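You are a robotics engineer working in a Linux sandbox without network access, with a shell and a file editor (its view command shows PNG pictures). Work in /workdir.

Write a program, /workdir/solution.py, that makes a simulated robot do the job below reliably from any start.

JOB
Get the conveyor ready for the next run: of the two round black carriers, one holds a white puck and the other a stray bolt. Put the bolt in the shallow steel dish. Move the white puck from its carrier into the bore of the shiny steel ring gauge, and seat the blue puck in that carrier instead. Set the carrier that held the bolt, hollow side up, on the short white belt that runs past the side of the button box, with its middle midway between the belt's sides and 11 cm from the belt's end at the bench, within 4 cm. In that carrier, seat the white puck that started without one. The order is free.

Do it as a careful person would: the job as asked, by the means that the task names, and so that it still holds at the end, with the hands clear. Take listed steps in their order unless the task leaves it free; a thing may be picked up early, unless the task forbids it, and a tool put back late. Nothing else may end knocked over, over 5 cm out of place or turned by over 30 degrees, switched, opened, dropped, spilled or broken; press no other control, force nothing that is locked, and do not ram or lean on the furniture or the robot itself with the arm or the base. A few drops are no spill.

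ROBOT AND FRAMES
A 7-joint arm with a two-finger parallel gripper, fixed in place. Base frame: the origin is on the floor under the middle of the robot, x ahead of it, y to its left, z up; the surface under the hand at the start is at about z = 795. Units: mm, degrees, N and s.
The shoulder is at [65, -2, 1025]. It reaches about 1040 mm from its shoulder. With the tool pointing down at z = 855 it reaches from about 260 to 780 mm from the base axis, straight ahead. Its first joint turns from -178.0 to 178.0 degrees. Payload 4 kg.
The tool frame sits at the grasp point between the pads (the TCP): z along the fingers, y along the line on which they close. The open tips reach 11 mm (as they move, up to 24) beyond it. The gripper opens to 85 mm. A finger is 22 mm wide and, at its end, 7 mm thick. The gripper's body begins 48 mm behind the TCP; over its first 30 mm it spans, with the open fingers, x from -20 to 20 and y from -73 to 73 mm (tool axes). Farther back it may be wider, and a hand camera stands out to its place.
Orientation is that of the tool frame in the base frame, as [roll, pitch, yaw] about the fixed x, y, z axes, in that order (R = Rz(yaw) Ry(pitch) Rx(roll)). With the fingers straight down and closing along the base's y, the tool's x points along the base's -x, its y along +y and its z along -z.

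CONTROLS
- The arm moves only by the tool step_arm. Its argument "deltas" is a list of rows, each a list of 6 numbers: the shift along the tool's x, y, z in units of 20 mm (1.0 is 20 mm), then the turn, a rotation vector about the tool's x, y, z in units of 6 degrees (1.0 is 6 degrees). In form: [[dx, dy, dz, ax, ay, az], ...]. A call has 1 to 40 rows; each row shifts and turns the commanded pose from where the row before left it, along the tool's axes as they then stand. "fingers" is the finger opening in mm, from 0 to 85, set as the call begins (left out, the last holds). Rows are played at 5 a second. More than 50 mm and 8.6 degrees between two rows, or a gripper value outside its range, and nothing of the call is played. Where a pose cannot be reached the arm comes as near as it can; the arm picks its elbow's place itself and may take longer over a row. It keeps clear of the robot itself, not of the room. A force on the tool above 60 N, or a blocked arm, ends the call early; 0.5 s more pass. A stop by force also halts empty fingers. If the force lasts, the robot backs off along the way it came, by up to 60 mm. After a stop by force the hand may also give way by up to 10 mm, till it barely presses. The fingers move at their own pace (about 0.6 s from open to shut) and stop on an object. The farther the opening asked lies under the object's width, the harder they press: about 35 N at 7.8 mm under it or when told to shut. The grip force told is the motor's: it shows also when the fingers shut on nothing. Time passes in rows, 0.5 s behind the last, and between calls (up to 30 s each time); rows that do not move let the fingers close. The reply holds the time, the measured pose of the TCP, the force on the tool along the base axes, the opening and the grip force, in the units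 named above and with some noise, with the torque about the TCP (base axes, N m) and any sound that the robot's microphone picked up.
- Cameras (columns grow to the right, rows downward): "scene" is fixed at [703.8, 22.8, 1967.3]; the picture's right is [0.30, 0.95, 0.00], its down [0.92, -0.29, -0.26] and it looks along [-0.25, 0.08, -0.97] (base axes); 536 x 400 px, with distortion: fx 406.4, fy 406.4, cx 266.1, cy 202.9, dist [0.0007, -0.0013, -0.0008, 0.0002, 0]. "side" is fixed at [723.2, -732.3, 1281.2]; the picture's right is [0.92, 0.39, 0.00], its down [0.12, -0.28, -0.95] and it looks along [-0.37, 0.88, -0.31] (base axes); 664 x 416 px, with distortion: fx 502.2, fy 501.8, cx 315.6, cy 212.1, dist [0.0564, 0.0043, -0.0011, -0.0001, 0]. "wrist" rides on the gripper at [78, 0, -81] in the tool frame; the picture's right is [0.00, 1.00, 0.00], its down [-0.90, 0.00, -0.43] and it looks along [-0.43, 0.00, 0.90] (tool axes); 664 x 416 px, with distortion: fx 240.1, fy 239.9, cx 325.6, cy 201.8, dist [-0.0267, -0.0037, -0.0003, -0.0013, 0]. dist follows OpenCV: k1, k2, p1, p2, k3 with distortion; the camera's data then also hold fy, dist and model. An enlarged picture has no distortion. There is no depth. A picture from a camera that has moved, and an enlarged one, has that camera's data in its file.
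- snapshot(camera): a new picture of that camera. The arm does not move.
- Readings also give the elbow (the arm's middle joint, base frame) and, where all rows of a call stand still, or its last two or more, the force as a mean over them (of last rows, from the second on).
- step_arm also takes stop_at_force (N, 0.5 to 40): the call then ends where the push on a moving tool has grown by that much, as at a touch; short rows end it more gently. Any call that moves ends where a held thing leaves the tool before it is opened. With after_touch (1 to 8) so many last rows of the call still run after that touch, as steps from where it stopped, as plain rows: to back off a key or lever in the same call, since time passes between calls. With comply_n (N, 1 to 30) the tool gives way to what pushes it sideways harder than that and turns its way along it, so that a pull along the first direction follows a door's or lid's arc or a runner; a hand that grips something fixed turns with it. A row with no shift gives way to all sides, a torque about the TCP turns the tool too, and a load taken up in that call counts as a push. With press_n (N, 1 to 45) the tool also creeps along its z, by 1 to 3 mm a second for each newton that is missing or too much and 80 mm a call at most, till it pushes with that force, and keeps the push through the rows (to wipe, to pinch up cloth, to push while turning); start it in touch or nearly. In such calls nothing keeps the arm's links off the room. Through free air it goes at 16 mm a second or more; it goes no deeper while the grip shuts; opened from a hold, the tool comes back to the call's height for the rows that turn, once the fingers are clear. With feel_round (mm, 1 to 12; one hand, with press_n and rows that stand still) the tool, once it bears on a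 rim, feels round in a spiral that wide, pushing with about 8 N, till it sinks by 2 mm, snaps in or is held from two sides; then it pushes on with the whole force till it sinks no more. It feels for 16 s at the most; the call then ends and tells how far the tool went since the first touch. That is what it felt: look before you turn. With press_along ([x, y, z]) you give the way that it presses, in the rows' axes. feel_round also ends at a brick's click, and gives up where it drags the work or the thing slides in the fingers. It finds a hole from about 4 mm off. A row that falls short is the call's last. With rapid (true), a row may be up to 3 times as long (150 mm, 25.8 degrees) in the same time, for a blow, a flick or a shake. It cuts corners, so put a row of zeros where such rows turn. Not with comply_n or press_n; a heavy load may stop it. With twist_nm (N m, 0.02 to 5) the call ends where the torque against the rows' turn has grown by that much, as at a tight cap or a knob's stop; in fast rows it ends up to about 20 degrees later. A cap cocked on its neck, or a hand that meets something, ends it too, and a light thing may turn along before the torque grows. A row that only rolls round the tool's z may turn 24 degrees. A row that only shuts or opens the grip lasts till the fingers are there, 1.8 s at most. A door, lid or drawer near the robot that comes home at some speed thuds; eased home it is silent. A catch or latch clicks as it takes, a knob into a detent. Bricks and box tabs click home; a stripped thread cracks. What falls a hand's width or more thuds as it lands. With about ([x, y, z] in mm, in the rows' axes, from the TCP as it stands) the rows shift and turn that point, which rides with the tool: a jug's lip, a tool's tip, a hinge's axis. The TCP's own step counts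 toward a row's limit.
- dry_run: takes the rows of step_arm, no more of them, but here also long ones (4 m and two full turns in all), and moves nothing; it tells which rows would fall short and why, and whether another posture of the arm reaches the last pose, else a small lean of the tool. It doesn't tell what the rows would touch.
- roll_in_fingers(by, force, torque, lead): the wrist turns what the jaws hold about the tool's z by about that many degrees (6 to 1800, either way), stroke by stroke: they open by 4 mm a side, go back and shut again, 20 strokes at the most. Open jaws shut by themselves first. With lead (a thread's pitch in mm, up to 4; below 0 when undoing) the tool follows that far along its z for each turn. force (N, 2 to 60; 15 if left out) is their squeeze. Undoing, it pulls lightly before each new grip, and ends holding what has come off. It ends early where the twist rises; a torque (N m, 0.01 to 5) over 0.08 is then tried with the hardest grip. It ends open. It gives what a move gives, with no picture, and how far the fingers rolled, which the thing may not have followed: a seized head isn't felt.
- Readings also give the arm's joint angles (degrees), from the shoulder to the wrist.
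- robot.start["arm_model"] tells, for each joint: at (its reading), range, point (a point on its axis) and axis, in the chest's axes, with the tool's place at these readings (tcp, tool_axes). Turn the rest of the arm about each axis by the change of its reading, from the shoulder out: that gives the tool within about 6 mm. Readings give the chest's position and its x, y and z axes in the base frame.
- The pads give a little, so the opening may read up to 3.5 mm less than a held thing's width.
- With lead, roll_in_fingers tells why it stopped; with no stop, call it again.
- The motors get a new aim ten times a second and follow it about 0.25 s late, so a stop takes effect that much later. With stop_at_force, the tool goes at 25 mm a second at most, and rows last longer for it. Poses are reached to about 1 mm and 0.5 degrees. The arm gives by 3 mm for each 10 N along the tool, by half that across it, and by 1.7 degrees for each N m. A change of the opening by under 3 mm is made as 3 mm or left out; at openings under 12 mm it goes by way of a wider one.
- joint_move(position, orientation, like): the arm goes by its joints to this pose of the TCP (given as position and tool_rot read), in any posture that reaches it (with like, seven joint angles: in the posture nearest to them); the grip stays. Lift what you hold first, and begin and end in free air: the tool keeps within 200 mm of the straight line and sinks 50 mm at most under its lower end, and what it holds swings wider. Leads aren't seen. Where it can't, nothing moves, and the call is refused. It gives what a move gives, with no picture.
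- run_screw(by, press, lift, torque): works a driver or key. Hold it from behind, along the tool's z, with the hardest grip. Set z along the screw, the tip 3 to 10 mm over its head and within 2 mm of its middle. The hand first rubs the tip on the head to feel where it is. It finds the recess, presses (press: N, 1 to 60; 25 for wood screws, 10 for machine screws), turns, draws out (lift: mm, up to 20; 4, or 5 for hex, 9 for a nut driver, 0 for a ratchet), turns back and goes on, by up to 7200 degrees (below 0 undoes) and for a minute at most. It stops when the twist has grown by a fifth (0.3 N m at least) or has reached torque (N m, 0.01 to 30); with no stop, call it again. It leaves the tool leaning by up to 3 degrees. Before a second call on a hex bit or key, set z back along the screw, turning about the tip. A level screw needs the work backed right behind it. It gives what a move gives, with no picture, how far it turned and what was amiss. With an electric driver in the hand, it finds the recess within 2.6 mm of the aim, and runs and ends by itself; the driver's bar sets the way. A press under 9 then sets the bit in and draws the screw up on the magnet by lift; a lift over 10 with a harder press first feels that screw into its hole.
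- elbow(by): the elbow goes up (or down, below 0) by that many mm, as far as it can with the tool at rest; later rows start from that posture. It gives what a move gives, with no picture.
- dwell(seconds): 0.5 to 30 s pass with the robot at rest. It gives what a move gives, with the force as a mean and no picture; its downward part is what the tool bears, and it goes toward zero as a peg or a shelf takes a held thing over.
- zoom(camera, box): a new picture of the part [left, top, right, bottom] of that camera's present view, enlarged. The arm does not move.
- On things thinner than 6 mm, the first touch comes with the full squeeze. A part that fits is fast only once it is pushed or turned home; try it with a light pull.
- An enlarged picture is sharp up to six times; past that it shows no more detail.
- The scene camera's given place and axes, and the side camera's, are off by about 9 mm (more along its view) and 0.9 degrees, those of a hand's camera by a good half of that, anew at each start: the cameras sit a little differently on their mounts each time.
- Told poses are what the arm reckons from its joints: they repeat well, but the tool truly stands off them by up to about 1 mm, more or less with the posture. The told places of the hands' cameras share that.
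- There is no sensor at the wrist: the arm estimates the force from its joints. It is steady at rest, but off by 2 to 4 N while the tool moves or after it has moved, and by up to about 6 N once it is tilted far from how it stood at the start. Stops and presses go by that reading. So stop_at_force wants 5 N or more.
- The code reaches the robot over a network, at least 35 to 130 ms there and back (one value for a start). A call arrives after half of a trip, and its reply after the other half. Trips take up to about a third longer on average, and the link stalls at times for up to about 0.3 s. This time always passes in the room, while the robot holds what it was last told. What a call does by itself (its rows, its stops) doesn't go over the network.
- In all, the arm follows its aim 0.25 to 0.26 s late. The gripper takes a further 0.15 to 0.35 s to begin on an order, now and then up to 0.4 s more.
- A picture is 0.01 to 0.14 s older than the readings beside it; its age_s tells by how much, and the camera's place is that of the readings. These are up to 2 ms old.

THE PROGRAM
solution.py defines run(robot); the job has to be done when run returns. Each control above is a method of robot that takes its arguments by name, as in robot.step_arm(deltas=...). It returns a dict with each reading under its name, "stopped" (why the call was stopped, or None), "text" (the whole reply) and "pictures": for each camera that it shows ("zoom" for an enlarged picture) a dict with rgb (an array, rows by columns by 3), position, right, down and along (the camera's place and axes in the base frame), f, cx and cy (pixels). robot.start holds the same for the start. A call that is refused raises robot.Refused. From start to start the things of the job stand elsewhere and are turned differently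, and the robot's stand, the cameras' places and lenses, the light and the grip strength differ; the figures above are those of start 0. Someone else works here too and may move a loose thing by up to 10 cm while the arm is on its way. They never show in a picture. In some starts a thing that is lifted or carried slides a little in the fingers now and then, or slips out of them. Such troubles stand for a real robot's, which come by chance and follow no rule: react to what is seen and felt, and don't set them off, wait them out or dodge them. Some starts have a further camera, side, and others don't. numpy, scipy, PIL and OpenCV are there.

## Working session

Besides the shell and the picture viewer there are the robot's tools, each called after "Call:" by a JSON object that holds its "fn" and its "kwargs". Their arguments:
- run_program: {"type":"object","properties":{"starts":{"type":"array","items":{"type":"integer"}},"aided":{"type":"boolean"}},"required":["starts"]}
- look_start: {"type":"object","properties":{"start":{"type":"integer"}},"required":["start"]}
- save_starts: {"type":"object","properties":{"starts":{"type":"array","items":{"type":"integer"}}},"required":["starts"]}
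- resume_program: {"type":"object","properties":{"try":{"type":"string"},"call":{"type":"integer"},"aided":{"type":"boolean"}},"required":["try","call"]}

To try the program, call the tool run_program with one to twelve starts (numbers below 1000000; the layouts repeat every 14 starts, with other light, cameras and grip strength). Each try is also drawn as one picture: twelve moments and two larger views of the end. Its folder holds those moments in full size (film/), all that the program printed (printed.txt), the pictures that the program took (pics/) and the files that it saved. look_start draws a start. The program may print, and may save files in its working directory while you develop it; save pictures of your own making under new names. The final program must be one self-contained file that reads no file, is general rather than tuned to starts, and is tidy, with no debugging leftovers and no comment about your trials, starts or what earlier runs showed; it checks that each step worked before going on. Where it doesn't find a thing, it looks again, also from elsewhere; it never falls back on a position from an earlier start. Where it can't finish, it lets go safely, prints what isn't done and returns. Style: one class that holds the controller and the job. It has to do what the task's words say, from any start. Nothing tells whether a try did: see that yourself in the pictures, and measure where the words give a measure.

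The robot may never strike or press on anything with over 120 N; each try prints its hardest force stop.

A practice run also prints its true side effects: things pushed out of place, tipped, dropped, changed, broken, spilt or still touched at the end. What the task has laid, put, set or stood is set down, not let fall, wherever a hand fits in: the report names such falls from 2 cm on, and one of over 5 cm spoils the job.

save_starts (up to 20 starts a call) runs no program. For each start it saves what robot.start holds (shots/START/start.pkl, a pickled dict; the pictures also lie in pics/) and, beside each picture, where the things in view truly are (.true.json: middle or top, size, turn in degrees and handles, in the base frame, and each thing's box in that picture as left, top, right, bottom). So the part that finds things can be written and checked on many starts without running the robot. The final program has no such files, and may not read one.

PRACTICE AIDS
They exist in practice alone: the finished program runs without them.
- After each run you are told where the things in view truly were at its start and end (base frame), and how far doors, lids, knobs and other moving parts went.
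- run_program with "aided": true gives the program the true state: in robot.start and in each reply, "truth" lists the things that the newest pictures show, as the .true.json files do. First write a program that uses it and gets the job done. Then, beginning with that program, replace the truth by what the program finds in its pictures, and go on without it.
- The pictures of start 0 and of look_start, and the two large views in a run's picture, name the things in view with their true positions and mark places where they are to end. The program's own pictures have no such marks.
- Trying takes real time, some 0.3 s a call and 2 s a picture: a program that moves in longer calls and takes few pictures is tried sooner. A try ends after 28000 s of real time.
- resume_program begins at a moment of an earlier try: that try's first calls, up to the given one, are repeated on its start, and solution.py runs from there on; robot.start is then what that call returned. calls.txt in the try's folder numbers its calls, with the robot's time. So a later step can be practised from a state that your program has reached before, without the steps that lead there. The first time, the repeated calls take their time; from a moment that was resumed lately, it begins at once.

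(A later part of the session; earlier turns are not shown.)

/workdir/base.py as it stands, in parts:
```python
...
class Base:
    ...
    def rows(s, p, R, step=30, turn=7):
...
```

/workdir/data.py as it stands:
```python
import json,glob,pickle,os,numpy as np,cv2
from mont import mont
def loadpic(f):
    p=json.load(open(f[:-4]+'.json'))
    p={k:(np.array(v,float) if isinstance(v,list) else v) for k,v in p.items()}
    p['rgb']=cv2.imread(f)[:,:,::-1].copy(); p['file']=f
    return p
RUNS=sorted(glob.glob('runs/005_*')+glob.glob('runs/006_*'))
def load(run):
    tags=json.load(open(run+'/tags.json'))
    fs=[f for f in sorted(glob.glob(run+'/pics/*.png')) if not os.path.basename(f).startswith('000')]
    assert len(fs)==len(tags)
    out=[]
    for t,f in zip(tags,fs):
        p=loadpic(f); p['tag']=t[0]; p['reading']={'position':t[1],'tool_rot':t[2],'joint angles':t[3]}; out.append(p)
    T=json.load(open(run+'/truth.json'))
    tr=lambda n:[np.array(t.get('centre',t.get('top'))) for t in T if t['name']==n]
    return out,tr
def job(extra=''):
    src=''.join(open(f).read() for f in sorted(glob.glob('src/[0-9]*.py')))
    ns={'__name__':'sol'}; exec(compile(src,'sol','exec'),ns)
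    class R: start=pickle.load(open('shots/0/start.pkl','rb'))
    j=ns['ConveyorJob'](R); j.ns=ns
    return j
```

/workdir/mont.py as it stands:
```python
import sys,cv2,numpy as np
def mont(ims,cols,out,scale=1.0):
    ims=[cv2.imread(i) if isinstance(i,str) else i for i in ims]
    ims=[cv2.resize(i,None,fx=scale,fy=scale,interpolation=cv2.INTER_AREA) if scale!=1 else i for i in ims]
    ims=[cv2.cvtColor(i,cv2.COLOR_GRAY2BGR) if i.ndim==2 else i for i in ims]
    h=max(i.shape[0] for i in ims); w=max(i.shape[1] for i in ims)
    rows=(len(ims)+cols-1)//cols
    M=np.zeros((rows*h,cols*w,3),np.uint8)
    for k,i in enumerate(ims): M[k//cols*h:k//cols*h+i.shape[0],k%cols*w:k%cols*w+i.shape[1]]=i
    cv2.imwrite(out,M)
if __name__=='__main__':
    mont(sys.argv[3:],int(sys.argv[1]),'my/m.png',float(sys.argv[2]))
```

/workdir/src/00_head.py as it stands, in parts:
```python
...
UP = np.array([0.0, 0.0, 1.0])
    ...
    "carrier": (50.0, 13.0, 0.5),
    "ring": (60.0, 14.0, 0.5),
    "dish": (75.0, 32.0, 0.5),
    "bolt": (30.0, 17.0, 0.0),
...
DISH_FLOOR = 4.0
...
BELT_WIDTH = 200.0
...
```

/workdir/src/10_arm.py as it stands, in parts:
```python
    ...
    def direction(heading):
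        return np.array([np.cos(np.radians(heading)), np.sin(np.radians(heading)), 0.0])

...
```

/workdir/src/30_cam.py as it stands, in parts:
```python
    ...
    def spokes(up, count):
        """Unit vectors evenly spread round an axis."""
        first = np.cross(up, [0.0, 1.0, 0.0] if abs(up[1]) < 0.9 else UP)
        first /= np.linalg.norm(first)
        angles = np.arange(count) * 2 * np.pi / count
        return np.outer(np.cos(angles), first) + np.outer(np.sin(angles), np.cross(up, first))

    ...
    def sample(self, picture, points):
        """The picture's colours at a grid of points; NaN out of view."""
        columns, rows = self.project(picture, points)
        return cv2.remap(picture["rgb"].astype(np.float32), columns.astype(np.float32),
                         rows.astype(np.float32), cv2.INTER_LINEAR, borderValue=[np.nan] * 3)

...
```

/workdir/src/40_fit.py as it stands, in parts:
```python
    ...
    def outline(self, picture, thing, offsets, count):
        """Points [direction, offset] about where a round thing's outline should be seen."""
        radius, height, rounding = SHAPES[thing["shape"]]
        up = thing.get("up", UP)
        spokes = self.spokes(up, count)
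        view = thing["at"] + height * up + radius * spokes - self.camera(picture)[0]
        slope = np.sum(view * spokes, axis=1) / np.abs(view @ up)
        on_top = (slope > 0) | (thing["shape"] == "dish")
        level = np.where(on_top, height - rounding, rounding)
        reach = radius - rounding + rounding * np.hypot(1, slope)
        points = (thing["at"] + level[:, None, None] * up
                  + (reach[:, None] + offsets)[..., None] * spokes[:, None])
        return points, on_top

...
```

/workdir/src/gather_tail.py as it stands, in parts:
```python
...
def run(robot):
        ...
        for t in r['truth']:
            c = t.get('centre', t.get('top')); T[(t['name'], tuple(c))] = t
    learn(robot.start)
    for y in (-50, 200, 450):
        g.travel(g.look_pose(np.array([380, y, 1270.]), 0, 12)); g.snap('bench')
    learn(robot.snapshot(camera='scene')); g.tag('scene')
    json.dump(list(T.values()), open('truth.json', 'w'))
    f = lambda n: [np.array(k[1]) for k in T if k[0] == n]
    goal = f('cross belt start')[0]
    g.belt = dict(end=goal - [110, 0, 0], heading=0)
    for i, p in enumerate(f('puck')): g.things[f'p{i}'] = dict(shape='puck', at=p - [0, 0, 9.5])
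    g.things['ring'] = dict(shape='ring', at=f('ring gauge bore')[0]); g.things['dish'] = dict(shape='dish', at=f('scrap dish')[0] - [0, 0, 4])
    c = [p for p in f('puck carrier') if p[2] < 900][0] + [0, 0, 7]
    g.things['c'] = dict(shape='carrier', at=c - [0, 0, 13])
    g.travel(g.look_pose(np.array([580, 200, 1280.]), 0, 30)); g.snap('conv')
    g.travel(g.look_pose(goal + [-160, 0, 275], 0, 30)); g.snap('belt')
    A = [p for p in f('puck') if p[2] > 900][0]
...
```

```bash
cd /workdir; sed -i 's/"ring": (60.0, 14.0, 0.5)/"ring": (59.6, 14.0, 0.5)/; s/"dish": (75.0, 32.0, 0.5)/"dish": (74.3, 32.0, 0.5)/' src/00_head.py
cat > src/50_find.py <<'E'
    # ------------------------------------------------------------------ finding things

    def top_view(self, picture, middle, half, pitch, heading=0.0):
        """A level square round `middle` as if seen from straight above: its points and colours."""
        steps = np.arange(-half, half + 0.01, pitch)
        points = (middle + steps[:, None, None] * self.direction(heading)
                  + steps[None, :, None] * self.direction(heading + 90))
        return points, self.sample(picture, points)

    @staticmethod
    def brightness(colours):
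        return np.log(colours.mean(axis=-1) + 12)

    @staticmethod
    def blueness(colours):
        return np.log((colours[..., 2] + 12) / (colours[..., 0] + 12))

    @staticmethod
    def circle_score(field, radius, pitch, sign):
        """For each pixel, how well a circle round it runs along an edge of the field (up to 1).

        The sign is 1 for a field that rises outward, -1 for one that falls and 0 for either.
        """
        slopes = [np.nan_to_num(ndimage.gaussian_filter(field, 0.9, order=order)) / pitch
                  for order in ((1, 0), (0, 1))]
        size, angle = np.hypot(*slopes), np.arctan2(slopes[1], slopes[0])
        weight = size / (size + 0.006)
        steps = np.arange(-int(radius / pitch) - 3, int(radius / pitch) + 4) * pitch
        x, y = np.meshgrid(steps, steps, indexing="ij")
        band = np.exp(-0.5 * ((np.hypot(x, y) - radius) / 1.3) ** 2)
        turns = 1 if sign else 2
        parts = [cv2.filter2D((weight * wave(turns * angle)).astype(np.float32), -1,
                              (band * wave(turns * np.arctan2(y, x)) / band.sum()).astype(np.float32),
                              borderType=cv2.BORDER_CONSTANT) for wave in (np.cos, np.sin)]
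        return (sign or 1) * sum(parts)

    def likeness(self, picture, look, middle, half):
        """A map of how much each spot round `middle` looks like the foot of such a thing."""
        pitch = 2.0

        def edge(height, radius, sign, channel=self.brightness):
            colours = self.top_view(picture, middle + height * UP, half, pitch)[1]
            return self.circle_score(channel(colours), radius, pitch, sign)

        if look == "carrier":
            return edge(13, 50, 1)
        if look == "white":
            return edge(18, 37.5, -1)
        if look == "blue":
            return edge(18, 38, -1, self.blueness)
        if look == "ring":
            return (edge(14, 59.5, 0) + edge(14, 38.5, 0)) / 2
        return (edge(32, 74.3, 0) + edge(DISH_FLOOR, 44, -1)) / 2

    def band_colours(self, picture, middle, radii):
        """The median colour on each of these level circles."""
        circles = middle + np.multiply.outer(np.array(radii, float), self.spokes(UP, 48))
        colours = self.sample(picture, circles)
        colours[np.isnan(colours).all(axis=(1, 2))] = 0
        return np.nanmedian(colours, axis=1)

    def colours_agree(self, picture, look, at):
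        """Whether the colours in and round a spot are those of such a thing."""
        colours = self.band_colours(picture, at + 15 * UP, [12, 28, 45, 54, 66])
        core, inner, rim, _, outside = self.brightness(colours)
        blue = self.blueness(colours)
        if look == "carrier":
            return rim < outside - 0.35
        if look == "blue":
            return min(blue[:2]) > blue[4] + 0.3
        if look == "white":
            return min(core, inner) > outside - 0.05 and blue[1] < blue[4] + 0.2
        return rim > outside - 0.35 or look == "dish"

    def spot(self, picture, look, middle, half):
        """Likely places of such a thing's foot, level with `middle`, as (score, place), best first."""
        scores = self.likeness(picture, look, middle, half + 80)
        peaks = np.argwhere((scores == ndimage.maximum_filter(scores, 25)) & (scores > 0.38))
        found = [(float(scores[row, column]), middle + [2.0 * row - half - 80, 2.0 * column - half - 80, 0])
                 for row, column in peaks]
        return sorted(((score, at) for score, at in found
                       if np.abs(at - middle).max() <= half and self.colours_agree(picture, look, at)),
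                      key=lambda hit: -hit[0])

E
cat > t_det.py <<'E'
from data import *
import time
np.set_printoptions(precision=0,suppress=True,linewidth=200)
CAL=pickle.load(open('my/cal.pkl','rb'))
stat={}
for r in RUNS:
    j=job(); P,tr=load(r)
    pk=[p for p in tr('puck') if p[2]<900]; pk.sort(key=lambda p:p[1])
    if '_start4' in r: pk=pk[::-1]
    T={'blue':pk[:1],'white':pk[1:],'carrier':[p for p in tr('carrier') if p[2]<900],'ring':tr('ring gauge bore') or [np.array([219,166,0])],'dish':tr('scrap dish')}
    for look in T:
        s=''
        for p in [p for p in P if p['tag']=='bench']:
            t=time.time(); h=j.spot(p,look,np.array([400,200,795.]),550); t=time.time()-t
            good=[a for a,c in h if np.linalg.norm((c-T[look][0])[:2])<20]; bad=[(round(a,2),c[:2]) for a,c in h if np.linalg.norm((c-T[look][0])[:2])>=20]
            stat.setdefault(look,[]).append(round(good[0],2) if good else 0)
            if bad: print(r,look,'false',bad[:3])
for k,v in stat.items(): print(k,v)
print(t)
E
python3 t_det.py 2>&1 | tail -50
```

```text
runs/006_start11 ring false [(0.6, array([524., 210.])), (0.52, array([478., 512.])), (0.49, array([ 400., -110.]))]
runs/006_start11 dish false [(0.41, array([528., 228.]))]
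runs/006_start11 dish false [(0.39, array([526., 208.]))]
runs/006_start14 white false [(0.53, array([474., 510.])), (0.46, array([-70., 118.])), (0.46, array([-122.,  264.]))]
runs/006_start14 white false [(0.51, array([564., 580.])), (0.5, array([100.,  34.])), (0.47, array([518., 582.]))]
runs/006_start14 white false [(0.61, array([86., 54.])), (0.49, array([228., 132.])), (0.47, array([ -24., -128.]))]
runs/006_start14 carrier false [(0.46, array([ -8., 286.])), (0.46, array([-106.,  346.])), (0.45, array([ 30., 258.]))]
runs/006_start14 carrier false [(0.48, array([-118.,  598.])), (0.48, array([ -8., 530.])), (0.42, array([-112.,  -84.]))]
runs/006_start14 carrier false [(0.46, array([532., 670.])), (0.41, array([516., 744.]))]
runs/006_start14 ring false [(0.61, array([414., 222.])), (0.45, array([478., 514.])), (0.43, array([-74.,  24.]))]
runs/006_start14 ring false [(0.59, array([414., 210.])), (0.52, array([496., 526.])), (0.49, array([ 296., -142.]))]
runs/006_start14 ring false [(0.6, array([412., 202.])), (0.49, array([496., 530.])), (0.48, array([ 296., -152.]))]
runs/006_start14 dish false [(0.43, array([414., 226.])), (0.39, array([238., 120.]))]
runs/006_start14 dish false [(0.45, array([412., 198.])), (0.41, array([220., 118.]))]
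runs/006_start20 white false [(0.55, array([332., 356.])), (0.48, array([-18.,  -8.])), (0.45, array([518., 480.]))]
runs/006_start20 white false [(0.48, array([102.,  28.])), (0.48, array([562., 556.])), (0.42, array([536., 518.]))]
runs/006_start20 white false [(0.61, array([100.,  66.])), (0.45, array([ -14., -110.])), (0.41, array([510., 626.]))]
runs/006_start20 carrier false [(0.41, array([  78., -276.])), (0.39, array([ 74., 184.]))]
runs/006_start20 carrier false [(0.49, array([474., 700.])), (0.44, array([ 76., 432.])), (0.44, array([560., 700.]))]
runs/006_start20 carrier false [(0.5, array([538., 708.])), (0.49, array([536., 746.])), (0.48, array([ 74., 682.]))]
runs/006_start20 ring false [(0.56, array([554., 246.])), (0.51, array([534., 488.])), (0.4, array([-72.,  14.]))]
runs/006_start20 ring false [(0.53, array([540., 506.])), (0.51, array([556., 242.])), (0.47, array([392., -90.]))]
runs/006_start20 ring false [(0.53, array([556., 244.])), (0.5, array([518., 510.])), (0.46, array([396., -90.]))]
runs/006_start20 dish false [(0.4, array([334., 372.]))]
runs/006_start7 white false [(0.48, array([278., 198.])), (0.46, array([508., 522.])), (0.46, array([-102.,   -4.]))]
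runs/006_start7 white false [(0.54, array([568., 610.])), (0.45, array([ -86., -184.])), (0.45, array([-98., 232.]))]
runs/006_start7 white false [(0.61, array([106.,  72.])), (0.55, array([-12., -94.])), (0.55, array([-108.,   70.]))]
runs/006_start7 carrier false [(0.48, array([ 112., -252.])), (0.46, array([112., 190.])), (0.44, array([ 24., -70.]))]
runs/006_start7 carrier false [(0.45, array([ 18., 474.])), (0.45, array([562., 696.])), (0.43, array([456., 712.]))]
runs/006_start7 carrier false [(0.51, array([538., 708.])), (0.49, array([112., 690.])), (0.47, array([164.,   0.]))]
runs/006_start7 ring false [(0.55, array([424., 228.])), (0.42, array([-56.,  16.])), (0.41, array([528., 524.]))]
runs/006_start7 ring false [(0.54, array([426., 232.])), (0.51, array([516., 534.])), (0.44, array([328.,  26.]))]
runs/006_start7 ring false [(0.55, array([426., 236.])), (0.48, array([330.,  30.])), (0.48, array([514., 554.]))]
runs/006_start7 dish false [(0.38, array([530., 540.]))]
runs/006_start7 dish false [(0.39, array([280., 246.]))]
runs/006_start9 white false [(0.46, array([-20., -12.])), (0.43, array([378., 378.])), (0.43, array([382., 338.]))]
runs/006_start9 white false [(0.56, array([80., 20.])), (0.5, array([-40., -40.])), (0.48, array([38.,  2.]))]
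runs/006_start9 white false [(0.57, array([88., 56.])), (0.52, array([238., 180.])), (0.49, array([ -56., -124.]))]
runs/006_start9 carrier false [(0.4, array([116., -14.])), (0.38, array([524., 614.]))]
runs/006_start9 carrier false [(0.51, array([122., -20.])), (0.42, array([524., 614.])), (0.4, array([ 90., 678.]))]
runs/006_start9 ring false [(0.57, array([530., 168.])), (0.48, array([ 234., -196.])), (0.48, array([390., 362.]))]
runs/006_start9 ring false [(0.56, array([532., 158.])), (0.51, array([392., 364.])), (0.5, array([ 236., -202.]))]
runs/006_start9 ring false [(0.56, array([534., 154.])), (0.49, array([ 238., -206.])), (0.48, array([394., 362.]))]
runs/006_start9 dish false [(0.42, array([222., 174.])), (0.39, array([534., 150.]))]
blue [0.89, 0.91, 0.89, 0.91, 0.9, 0.77, 0.92, 0.82, 0.7, 0.9, 0.82, 0.65, 0.92, 0.91, 0.79, 0.91, 0.92, 0.87, 0.91, 0.81, 0.65]
white [0.85, 0.89, 0.88, 0.89, 0.89, 0.92, 0.88, 0.88, 0.88, 0.9, 0.9, 0.88, 0.92, 0.92, 0.91, 0.87, 0.9, 0.88, 0.91, 0.91, 0.89]
carrier [0.92, 0.94, 0.92, 0.9, 0.94, 0.92, 0.92, 0.94, 0.92, 0.9, 0.92, 0.91, 0.94, 0.95, 0.93, 0.93, 0.94, 0.94, 0.93, 0.89, 0.92]
ring [0.9, 0.91, 0.87, 0.9, 0.88, 0.9, 0.83, 0.89, 0.83, 0.87, 0.84, 0.88, 0.91, 0.91, 0.87, 0.8, 0.85, 0.89, 0.85, 0.89, 0.9]
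dish [0.43, 0.57, 0.56, 0.4, 0.48, 0.52, 0.42, 0.52, 0.55, 0.43, 0.48, 0.55, 0.41, 0.55, 0.59, 0, 0.53, 0.59, 0.49, 0.5, 0.52]
0.14375758171081543
```

```bash
cd /workdir; cat > t_dish.py <<'E'
from data import *
np.set_printoptions(precision=2,suppress=True,linewidth=200)
CAL=pickle.load(open('my/cal.pkl','rb'))
S={}
for r in RUNS:
    if 'start11' in r: continue
    j=job(); P,tr=load(r); j.mount_error=CAL[r]
    c=tr('scrap dish')[0]; c[2]=795
    for p in [p for p in P if p['tag'] in('bench','dish_wide')]:
        for h,sign,rs in ((32,0,(72,73,74,75,76)),(29,0,(72,73,74,75,76)),(4,-1,(40,42,44,46,48,50,52))):
            f=j.brightness(j.top_view(p,c+[0,0,h],90,2.0)[1])
            S.setdefault((p['tag'],h),[]).append([j.circle_score(f,x,2.0,sign)[43:48,43:48].max() for x in rs])
for k,v in S.items(): print(k,np.mean(v,0),np.min(v,0))
E
python3 t_dish.py
```

```text
('bench', 32) [0.62 0.66 0.69 0.7  0.67] [0.34 0.34 0.34 0.33 0.33]
('bench', 29) [0.59 0.64 0.68 0.69 0.68] [0.36 0.35 0.35 0.34 0.33]
('bench', 4) [0.33 0.39 0.43 0.47 0.58 0.69 0.8 ] [0.15 0.26 0.33 0.33 0.33 0.45 0.54]
('dish_wide', 32) [0.63 0.67 0.73 0.74 0.71] [0.58 0.65 0.71 0.7  0.68]
('dish_wide', 29) [0.61 0.62 0.66 0.73 0.74] [0.56 0.56 0.63 0.71 0.71]
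('dish_wide', 4) [0.26 0.36 0.42 0.51 0.62 0.84 0.89] [0.16 0.29 0.38 0.47 0.57 0.81 0.87]
```

```bash
cd /workdir; python3 - <<'E'
s=open('src/50_find.py').read()
s=s.replace('''            return edge(18, 38, -1, self.blueness)''','''            return edge(12, 39, -1, self.blueness)''')
s=s.replace('''(edge(14, 59.5, 0) + edge(14, 38.5, 0)) / 2''','''np.minimum(edge(14, 59.5, 0), edge(14, 38.5, 0)) + 0.05''')
s=s.replace('''(edge(32, 74.3, 0) + edge(DISH_FLOOR, 44, -1)) / 2''','''np.minimum(edge(32, 75, 0) + 0.2, edge(DISH_FLOOR, 52, -1))''')
s=s.replace("(scores > 0.38)","(scores > 0.45)")
s+='''    def spot_belt(self, picture, middle):
        """The short belt near `middle` as (score, belt): a plain strip with two sides and an end."""
        pitch, length = 2.0, 70
        side = int(BELT_WIDTH / 2 / pitch)

        def mean_over(field, rows, columns):
            """For each pixel, the field's mean over a rectangle placed relative to it."""
            mean = ndimage.uniform_filter(field, (rows[1] - rows[0] + 1, columns[1] - columns[0] + 1),
                                          mode="constant")
            return np.roll(mean, (-(sum(rows) // 2), -(sum(columns) // 2)), (0, 1))

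        best = (-1.0, None)
        for heading in np.arange(-15.0, 15.1, 1.5):
            points, colours = self.top_view(picture, middle, 480, pitch, heading)
            field = self.brightness(colours)
            ahead, left = (ndimage.gaussian_filter(field, 1.0, order=order) / pitch
                           for order in ((1, 0), (0, 1)))
            rough = np.nan_to_num(np.minimum(np.hypot(ahead, left) / 0.02, 1), nan=1.0)
            ahead, left = (np.nan_to_num(slope / (np.abs(slope) + 0.02)) for slope in (ahead, left))
            borders = [mean_over(ahead, (0, 0), (10 - side, side - 10)),
                       mean_over(ndimage.maximum_filter1d(left, 3), (10, length), (-side, -side)),
                       mean_over(ndimage.maximum_filter1d(-left, 3), (10, length), (side, side))]
            scores = (np.min(borders, axis=0) + np.mean(borders, axis=0)) / 2
            scores -= mean_over(rough, (5, length), (6 - side, side - 6))
            spot = np.unravel_index(np.argmax(scores), scores.shape)
            if scores[spot] > best[0]:
                best = (float(scores[spot]), {"end": points[spot], "heading": heading})
        return best

'''
open('src/50_find.py','w').write(s)
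E
sed -i 's/if bad: print(r,look,.false.,bad\[:3\])/bad=[b for b in bad if b[1][0]>150]\n            if bad: stat.setdefault(look+" false",[]).append(bad[0][0])/' t_det.py; python3 t_det.py 2>&1 | tail -50
cat > t_belt.py <<'E'
from data import *
import time
np.set_printoptions(precision=1,suppress=True,linewidth=200)
CAL=pickle.load(open('my/cal.pkl','rb'))
for r in RUNS:
    j=job(); P,tr=load(r); j.mount_error=CAL[r]
    g=tr('cross belt start')[0]; s=''
    for p in [p for p in P if p['tag'] in('conv','belt','A_wide','bench')]:
        t=time.time(); sc,b=j.spot_belt(p,np.array([650,150,945.])); t=time.time()-t
        s+=' | %s %.2f %s %.1f'%(p['tag'],sc,(b['end']+[110,0,0]-g)[:2],b['heading']) if sc>0.2 else ' | %.2f'%sc
    p=[p for p in P if p['tag']=='conv'][0]
    for look,z in(('carrier',945),('white',953)):
        s+=' '+look+str([(round(a,2),(c-tr('carrier')[np.argmax([q[2] for q in tr('carrier')])])[:2]) for a,c in j.spot(p,look,np.array([750,250.,z]),250)][:2]).replace('array','')
    print(s,'%.1f'%t)
E
python3 t_belt.py
```

```text
blue [0.9, 0.92, 0.9, 0.92, 0.9, 0.8, 0.92, 0.85, 0.71, 0.91, 0.87, 0.68, 0.92, 0.92, 0.82, 0.91, 0.92, 0.89, 0.92, 0.84, 0.68]
white [0.85, 0.89, 0.88, 0.89, 0.89, 0.92, 0.88, 0.88, 0.88, 0.9, 0.9, 0.88, 0.92, 0.92, 0.91, 0.87, 0.9, 0.88, 0.91, 0.91, 0.89]
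white false [0.46, 0.55, 0.45, 0.49, 0.49, 0.48, 0.53, 0.51, 0.49, 0.55, 0.48, 0.48, 0.54, 0.45, 0.52]
carrier [0.92, 0.94, 0.92, 0.9, 0.94, 0.92, 0.92, 0.94, 0.92, 0.9, 0.92, 0.91, 0.94, 0.95, 0.93, 0.93, 0.94, 0.94, 0.93, 0.89, 0.92]
carrier false [0.47, 0.51, 0.45, 0.47, 0.48, 0.46, 0.49, 0.5, 0.51]
ring [0.94, 0.94, 0.9, 0.92, 0.91, 0.92, 0.84, 0.93, 0.81, 0.88, 0.84, 0.91, 0.95, 0.95, 0.89, 0.81, 0.87, 0.93, 0.84, 0.93, 0.93]
ring false [0.47, 0.47, 0.46, 0.47, 0.45, 0.49, 0.49, 0.48, 0.47, 0.46, 0.48]
dish [0.67, 0.88, 0.92, 0.62, 0.71, 0.79, 0.74, 0.87, 0.92, 0, 0, 0.84, 0.67, 0.82, 0.83, 0.52, 0.84, 0.87, 0.89, 0.92, 0.83]
dish false [0.62, 0.58]
0.14711308479309082
 | 0.08 | 0.17 | 0.17 | conv 0.71 [-16.   6.] 0.0 | belt 0.73 [-16.   6.] 0.0 | A_wide 0.27 [119.9   9.4] -4.5 carrier[(0.55, ([2., 4.])), (0.53, ([-246.,   52.]))] white[(0.92, ([0., 0.])), (0.67, ([-246.,   48.]))] 0.6
 | 0.08 | bench 0.24 [-408.  254.] 0.0 | bench 0.25 [-408.  332.] 0.0 | conv 0.69 [-18.   4.] 0.0 | belt 0.69 [-18.   6.] 0.0 | 0.11 carrier[(0.48, ([-2., -4.]))] white[(0.9, ([0., 0.])), (0.53, ([-224.,   40.]))] 0.6
 | bench 0.22 [-410.  204.] 0.0 | bench 0.26 [-410.  280.] 0.0 | bench 0.28 [-408.  354.] 0.0 | conv 0.68 [-16.   6.] 0.0 | belt 0.72 [-16.   6.] 0.0 | 0.09 carrier[(0.54, ([10.,  8.]))] white[(0.89, ([6., 6.])), (0.61, ([-244.,   80.]))] 0.6
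 | 0.10 | 0.17 | 0.15 | conv 0.66 [-20.   6.] 0.0 | belt 0.70 [-18.   4.] 0.0 | 0.06 carrier[(0.66, ([2., 0.]))] white[(0.92, ([0., 0.])), (0.61, ([-234.,   86.]))] 0.6
 | 0.15 | 0.13 | 0.15 | conv 0.70 [-6.  4.] 0.0 | belt 0.72 [-14.   4.] 0.0 | A_wide 0.30 [108.4   4.1] -1.5 carrier[(0.64, ([-242.,   42.])), (0.48, ([-2., -4.]))] white[(0.89, ([2., 0.])), (0.61, ([-238.,   36.]))] 0.6
 | 0.12 | 0.19 | 0.19 | conv 0.75 [-8.  4.] 0.0 | belt 0.70 [-18.   4.] 0.0 | A_wide 0.33 [105.2  11.6] -9.0 carrier[(0.49, ([-2., -4.])), (0.45, ([ -46., -328.]))] white[(0.89, ([2., 0.])), (0.66, ([-246.,   64.]))] 0.6
 | 0.17 | 0.20 | 0.09 | conv 0.63 [-8.  4.] 0.0 | belt 0.73 [-18.   4.] 0.0 | 0.10 carrier[(0.88, ([0., 0.]))] white[(0.94, ([-2.,  0.]))] 0.6
```

```bash
cd /workdir; python3 - <<'E'
from data import *
CAL=pickle.load(open('my/cal.pkl','rb'))
ims=[]
for r in RUNS[:2]:
    j=job(); P,tr=load(r); j.mount_error=CAL[r]
    g=tr('cross belt start')[0]
    for p in [p for p in P if p['tag'] in('conv','belt','A_wide')]:
        pts,c=j.top_view(p,g-[70.,0,0],125,0.6); c=np.nan_to_num(c)[::-1,::-1,::-1].astype(np.uint8).copy()
        for dx in(-110,0):
            for dy in(-100,0,100): cv2.circle(c,(int((125-dy)/0.6),int((125-70-dx)/0.6)),2,(0,0,255),-1)
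        ims.append(c)
mont(ims,3,'my/m.png',0.9)
E
```

```text
(no output)
```

View /workdir/my/m.png

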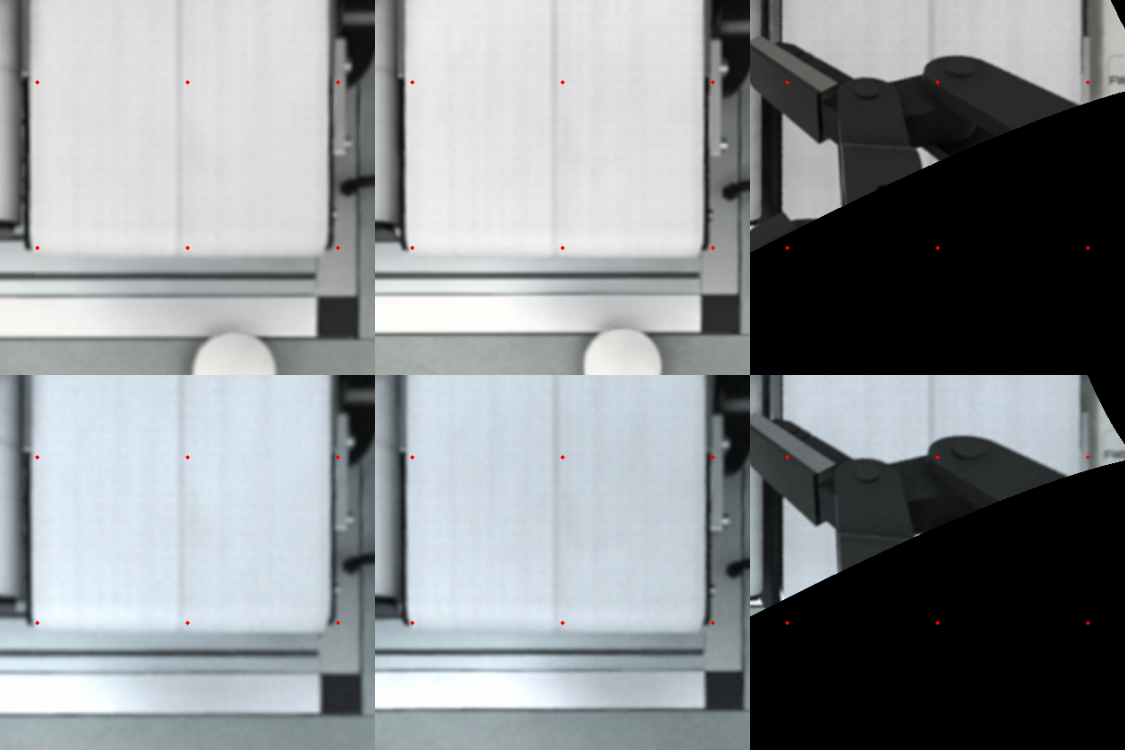

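```bash
cd /workdir; python3 - <<'E'
s=open('src/50_find.py').read()
s=s.replace("(scores > 0.45)","(scores > 0.62)")
s+='''    def belt_end(self, picture, belt):
        """Where the plain belt first gives way to something darker, coming from its middle."""
        points, colours = self.top_view(picture, belt["end"], 60, 1.0, belt["heading"])
        profile = np.median(self.brightness(colours), axis=1)
        rise = np.nan_to_num(ndimage.gaussian_filter1d(profile, 1.5, order=1))
        edges = np.flatnonzero((rise > 0.012) & (rise == ndimage.maximum_filter1d(rise, 7)))
        edges = edges[(edges > 45) & (edges < 95)]
        return points[edges[-1], 60] if len(edges) else belt["end"]

    def spot_bolt(self, picture, middle, half):
        """The most bolt-like bar near `middle` (a foot level) as (score, place, heading)."""
        points, colours = self.top_view(picture, middle + 8 * UP, half + 45, 1.0)
        field = self.brightness(colours)
        seen = np.isfinite(field)
        field = np.nan_to_num(field).astype(np.float32)
        disc = cv2.getStructuringElement(cv2.MORPH_ELLIPSE, (19, 19))
        thin = cv2.morphologyEx(field, cv2.MORPH_CLOSE, disc) - cv2.morphologyEx(field, cv2.MORPH_OPEN, disc)
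        thin = np.where(seen, np.clip((thin - 0.1) / 0.5, 0, 1), 0.5).astype(np.float32)
        x, y = np.mgrid[-45:46, -45:46]
        best = (-1.0, middle, 0.0)
        for heading in range(0, 180, 4):
            ahead = self.direction(heading)
            along, across = np.abs(x * ahead[0] + y * ahead[1]), np.abs(y * ahead[0] - x * ahead[1])
            bar = (along <= 28) & (across <= 5)
            beside = (along <= 20) & (across >= 9) & (across <= 16)
            beyond = (along >= 32) & (along <= 38) & (across <= 5)
            kernel = bar / bar.sum() - 0.7 * beside / beside.sum() - 0.5 * beyond / beyond.sum()
            scores = cv2.filter2D(thin, -1, kernel.astype(np.float32))[45:-45, 45:-45]
            row, column = np.unravel_index(np.argmax(scores), scores.shape)
            if scores[row, column] > best[0]:
                best = (float(scores[row, column]), points[row + 45, column + 45] - 8 * UP, heading)
        return best

'''
open('src/50_find.py','w').write(s)
s=open('src/40_fit.py').read()
s=s.replace('(thing["shape"] == "dish")','(thing["shape"] in ("dish", "ring"))')
open('src/40_fit.py','w').write(s)
E
cat > t_bolt.py <<'E'
from data import *
import time
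np.set_printoptions(precision=0,suppress=True,linewidth=200)
CAL=pickle.load(open('my/cal.pkl','rb'))
for r in RUNS:
    j=job(); P,tr=load(r); j.mount_error=CAL[r]
    g=tr('bolt')[0]-[0,0,9]; s=''
    for p in [p for p in P if p['tag'] in('cal',)][::2]:
        t=time.time(); sc,c,h=j.spot_bolt(p,g+[3,2,0],25); t=time.time()-t
        s+=' | %.2f %s %d'%(sc,(c-g)[:2],h)
    for p in [p for p in P if p['tag'] in('bench',)][:2]:
        t=time.time(); sc,c,h=j.spot_bolt(p,g+[0,100,0],200); t=time.time()-t
        s+=' | bench %.2f %s %d'%(sc,(c-g)[:2],h)
    p=[p for p in P if p['tag']=='dish'][0]; s+=' dish %.2f'%j.spot_bolt(p,tr('scrap dish')[0]*1.,30)[0]
    p=[p for p in P if p['tag']=='belt'][0]; b=j.spot_belt(p,np.array([650,150,945.]))[1]
    print(s,'%.1f'%t,j.belt_end(p,b)-tr('cross belt start')[0])
E
python3 t_bolt.py
```

```text
 | 0.67 [0. 8.] 88 | 0.68 [0. 8.] 88 | 0.61 [1. 8.] 92 | 0.67 [0. 8.] 88 | bench 0.61 [ 0. 18.] 80 | bench 0.70 [ 1. -2.] 92 dish 0.10 0.6 [-116.    6.    0.]
 | 0.61 [0. 8.] 80 | 0.57 [0. 7.] 88 | 0.63 [1. 7.] 84 | 0.69 [0. 7.] 88 | bench 0.66 [ 0. 18.] 80 | bench 0.70 [1. 2.] 92 dish 0.10 0.6 [-116.    6.    0.]
 | 0.64 [2. 6.] 88 | 0.67 [ 2. 10.] 104 | 0.60 [ 4. 11.] 100 | 0.63 [1. 8.] 80 | bench 0.63 [ 6. 22.] 84 | bench 0.76 [ 7. -3.] 92 dish 0.11 0.6 [-113.    6.    0.]
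 | 0.51 [1. 8.] 76 | 0.53 [1. 9.] 76 | 0.64 [2. 6.] 92 | 0.64 [2. 6.] 92 | bench 0.65 [ 0. 16.] 80 | bench 0.65 [ 1. -5.] 92 dish 0.10 0.6 [-116.    4.    0.]
 | 0.58 [2. 7.] 80 | 0.64 [1. 7.] 88 | 0.62 [2. 6.] 92 | 0.63 [1. 6.] 88 | bench 0.60 [ 2. 16.] 104 | bench 0.61 [ 3. 11.] 100 dish 0.10 0.6 [-114.    4.    0.]
 | 0.68 [1. 6.] 88 | 0.68 [0. 7.] 100 | 0.67 [2. 6.] 92 | 0.67 [2. 6.] 92 | bench 0.67 [ 2. 17.] 80 | bench 0.66 [2. 8.] 80 dish 0.08 0.6 [-115.    4.    0.]
 | 0.67 [-1.  7.] 88 | 0.63 [-1.  7.] 88 | 0.61 [ 2. 17.] 72 | 0.58 [-1.  6.] 88 | bench 0.66 [-1.  5.] 88 | bench 0.61 [-1. -6.] 92 dish 0.13 0.6 [-117.    4.    0.]
```

```bash
cd /workdir; python3 - <<'E'
s=open('src/50_find.py').read()
a=s.index("        field = np.nan_to_num(field).astype(np.float32)\n        disc"); b=s.index("        x, y = np.mgrid[-45:46")
s=s[:a]+'''        grey = np.clip((np.nan_to_num(field) - 2.4) * 78, 0, 255).astype(np.uint8)
        contrast = np.abs(grey.astype(float) - cv2.medianBlur(grey, 31)) / 78
        thin = np.where(seen, np.clip((contrast - 0.08) / 0.3, 0, 1), 0.5).astype(np.float32)
'''+s[b:]
s=s.replace("for heading in range(0, 180, 4):","for heading in range(0, 180, 3):")
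open('src/50_find.py','w').write(s)
E
python3 t_bolt.py
```

```text
 | 0.76 [ 1. -1.] 93 | 0.76 [ 0. -1.] 93 | 0.76 [2. 1.] 93 | 0.70 [1. 1.] 93 | bench 0.62 [1. 2.] 93 | bench 0.73 [ 1. -2.] 87 dish 0.11 0.8 [-116.    6.    0.]
 | 0.74 [ 0. -2.] 93 | 0.73 [ 0. -1.] 93 | 0.77 [ 1. -2.] 93 | 0.73 [1. 2.] 93 | bench 0.71 [1. 3.] 93 | bench 0.78 [ 1. -3.] 93 dish 0.13 0.8 [-116.    6.    0.]
 | 0.77 [ 3. -2.] 93 | 0.75 [ 2. -1.] 93 | 0.84 [4. 2.] 93 | 0.77 [ 2. -1.] 93 | bench 0.75 [6. 5.] 93 | bench 0.82 [ 7. -3.] 93 dish 0.12 0.8 [-113.    6.    0.]
 | 0.74 [2. 1.] 93 | 0.71 [0. 2.] 93 | 0.76 [ 2. -2.] 93 | 0.71 [2. 2.] 93 | bench 0.72 [1. 1.] 93 | bench 0.74 [ 1. -5.] 93 dish 0.13 0.8 [-116.    4.    0.]
 | 0.77 [ 2. -1.] 93 | 0.70 [1. 2.] 93 | 0.78 [2. 0.] 93 | 0.72 [2. 0.] 93 | bench 0.64 [3. 2.] 90 | bench 0.77 [ 3. -3.] 87 dish 0.15 0.8 [-114.    4.    0.]
 | 0.73 [1. 1.] 93 | 0.71 [0. 2.] 93 | 0.77 [2. 0.] 93 | 0.72 [ 2. -2.] 93 | bench 0.70 [3. 1.] 90 | bench 0.81 [ 2. -4.] 93 dish 0.12 0.8 [-115.    4.    0.]
 | 0.76 [0. 2.] 93 | 0.70 [-1.  3.] 93 | 0.78 [ 0. -1.] 93 | 0.68 [0. 1.] 93 | bench 0.75 [-1.  2.] 93 | bench 0.66 [-1. -6.] 93 dish 0.13 0.8 [-117.    4.    0.]
```

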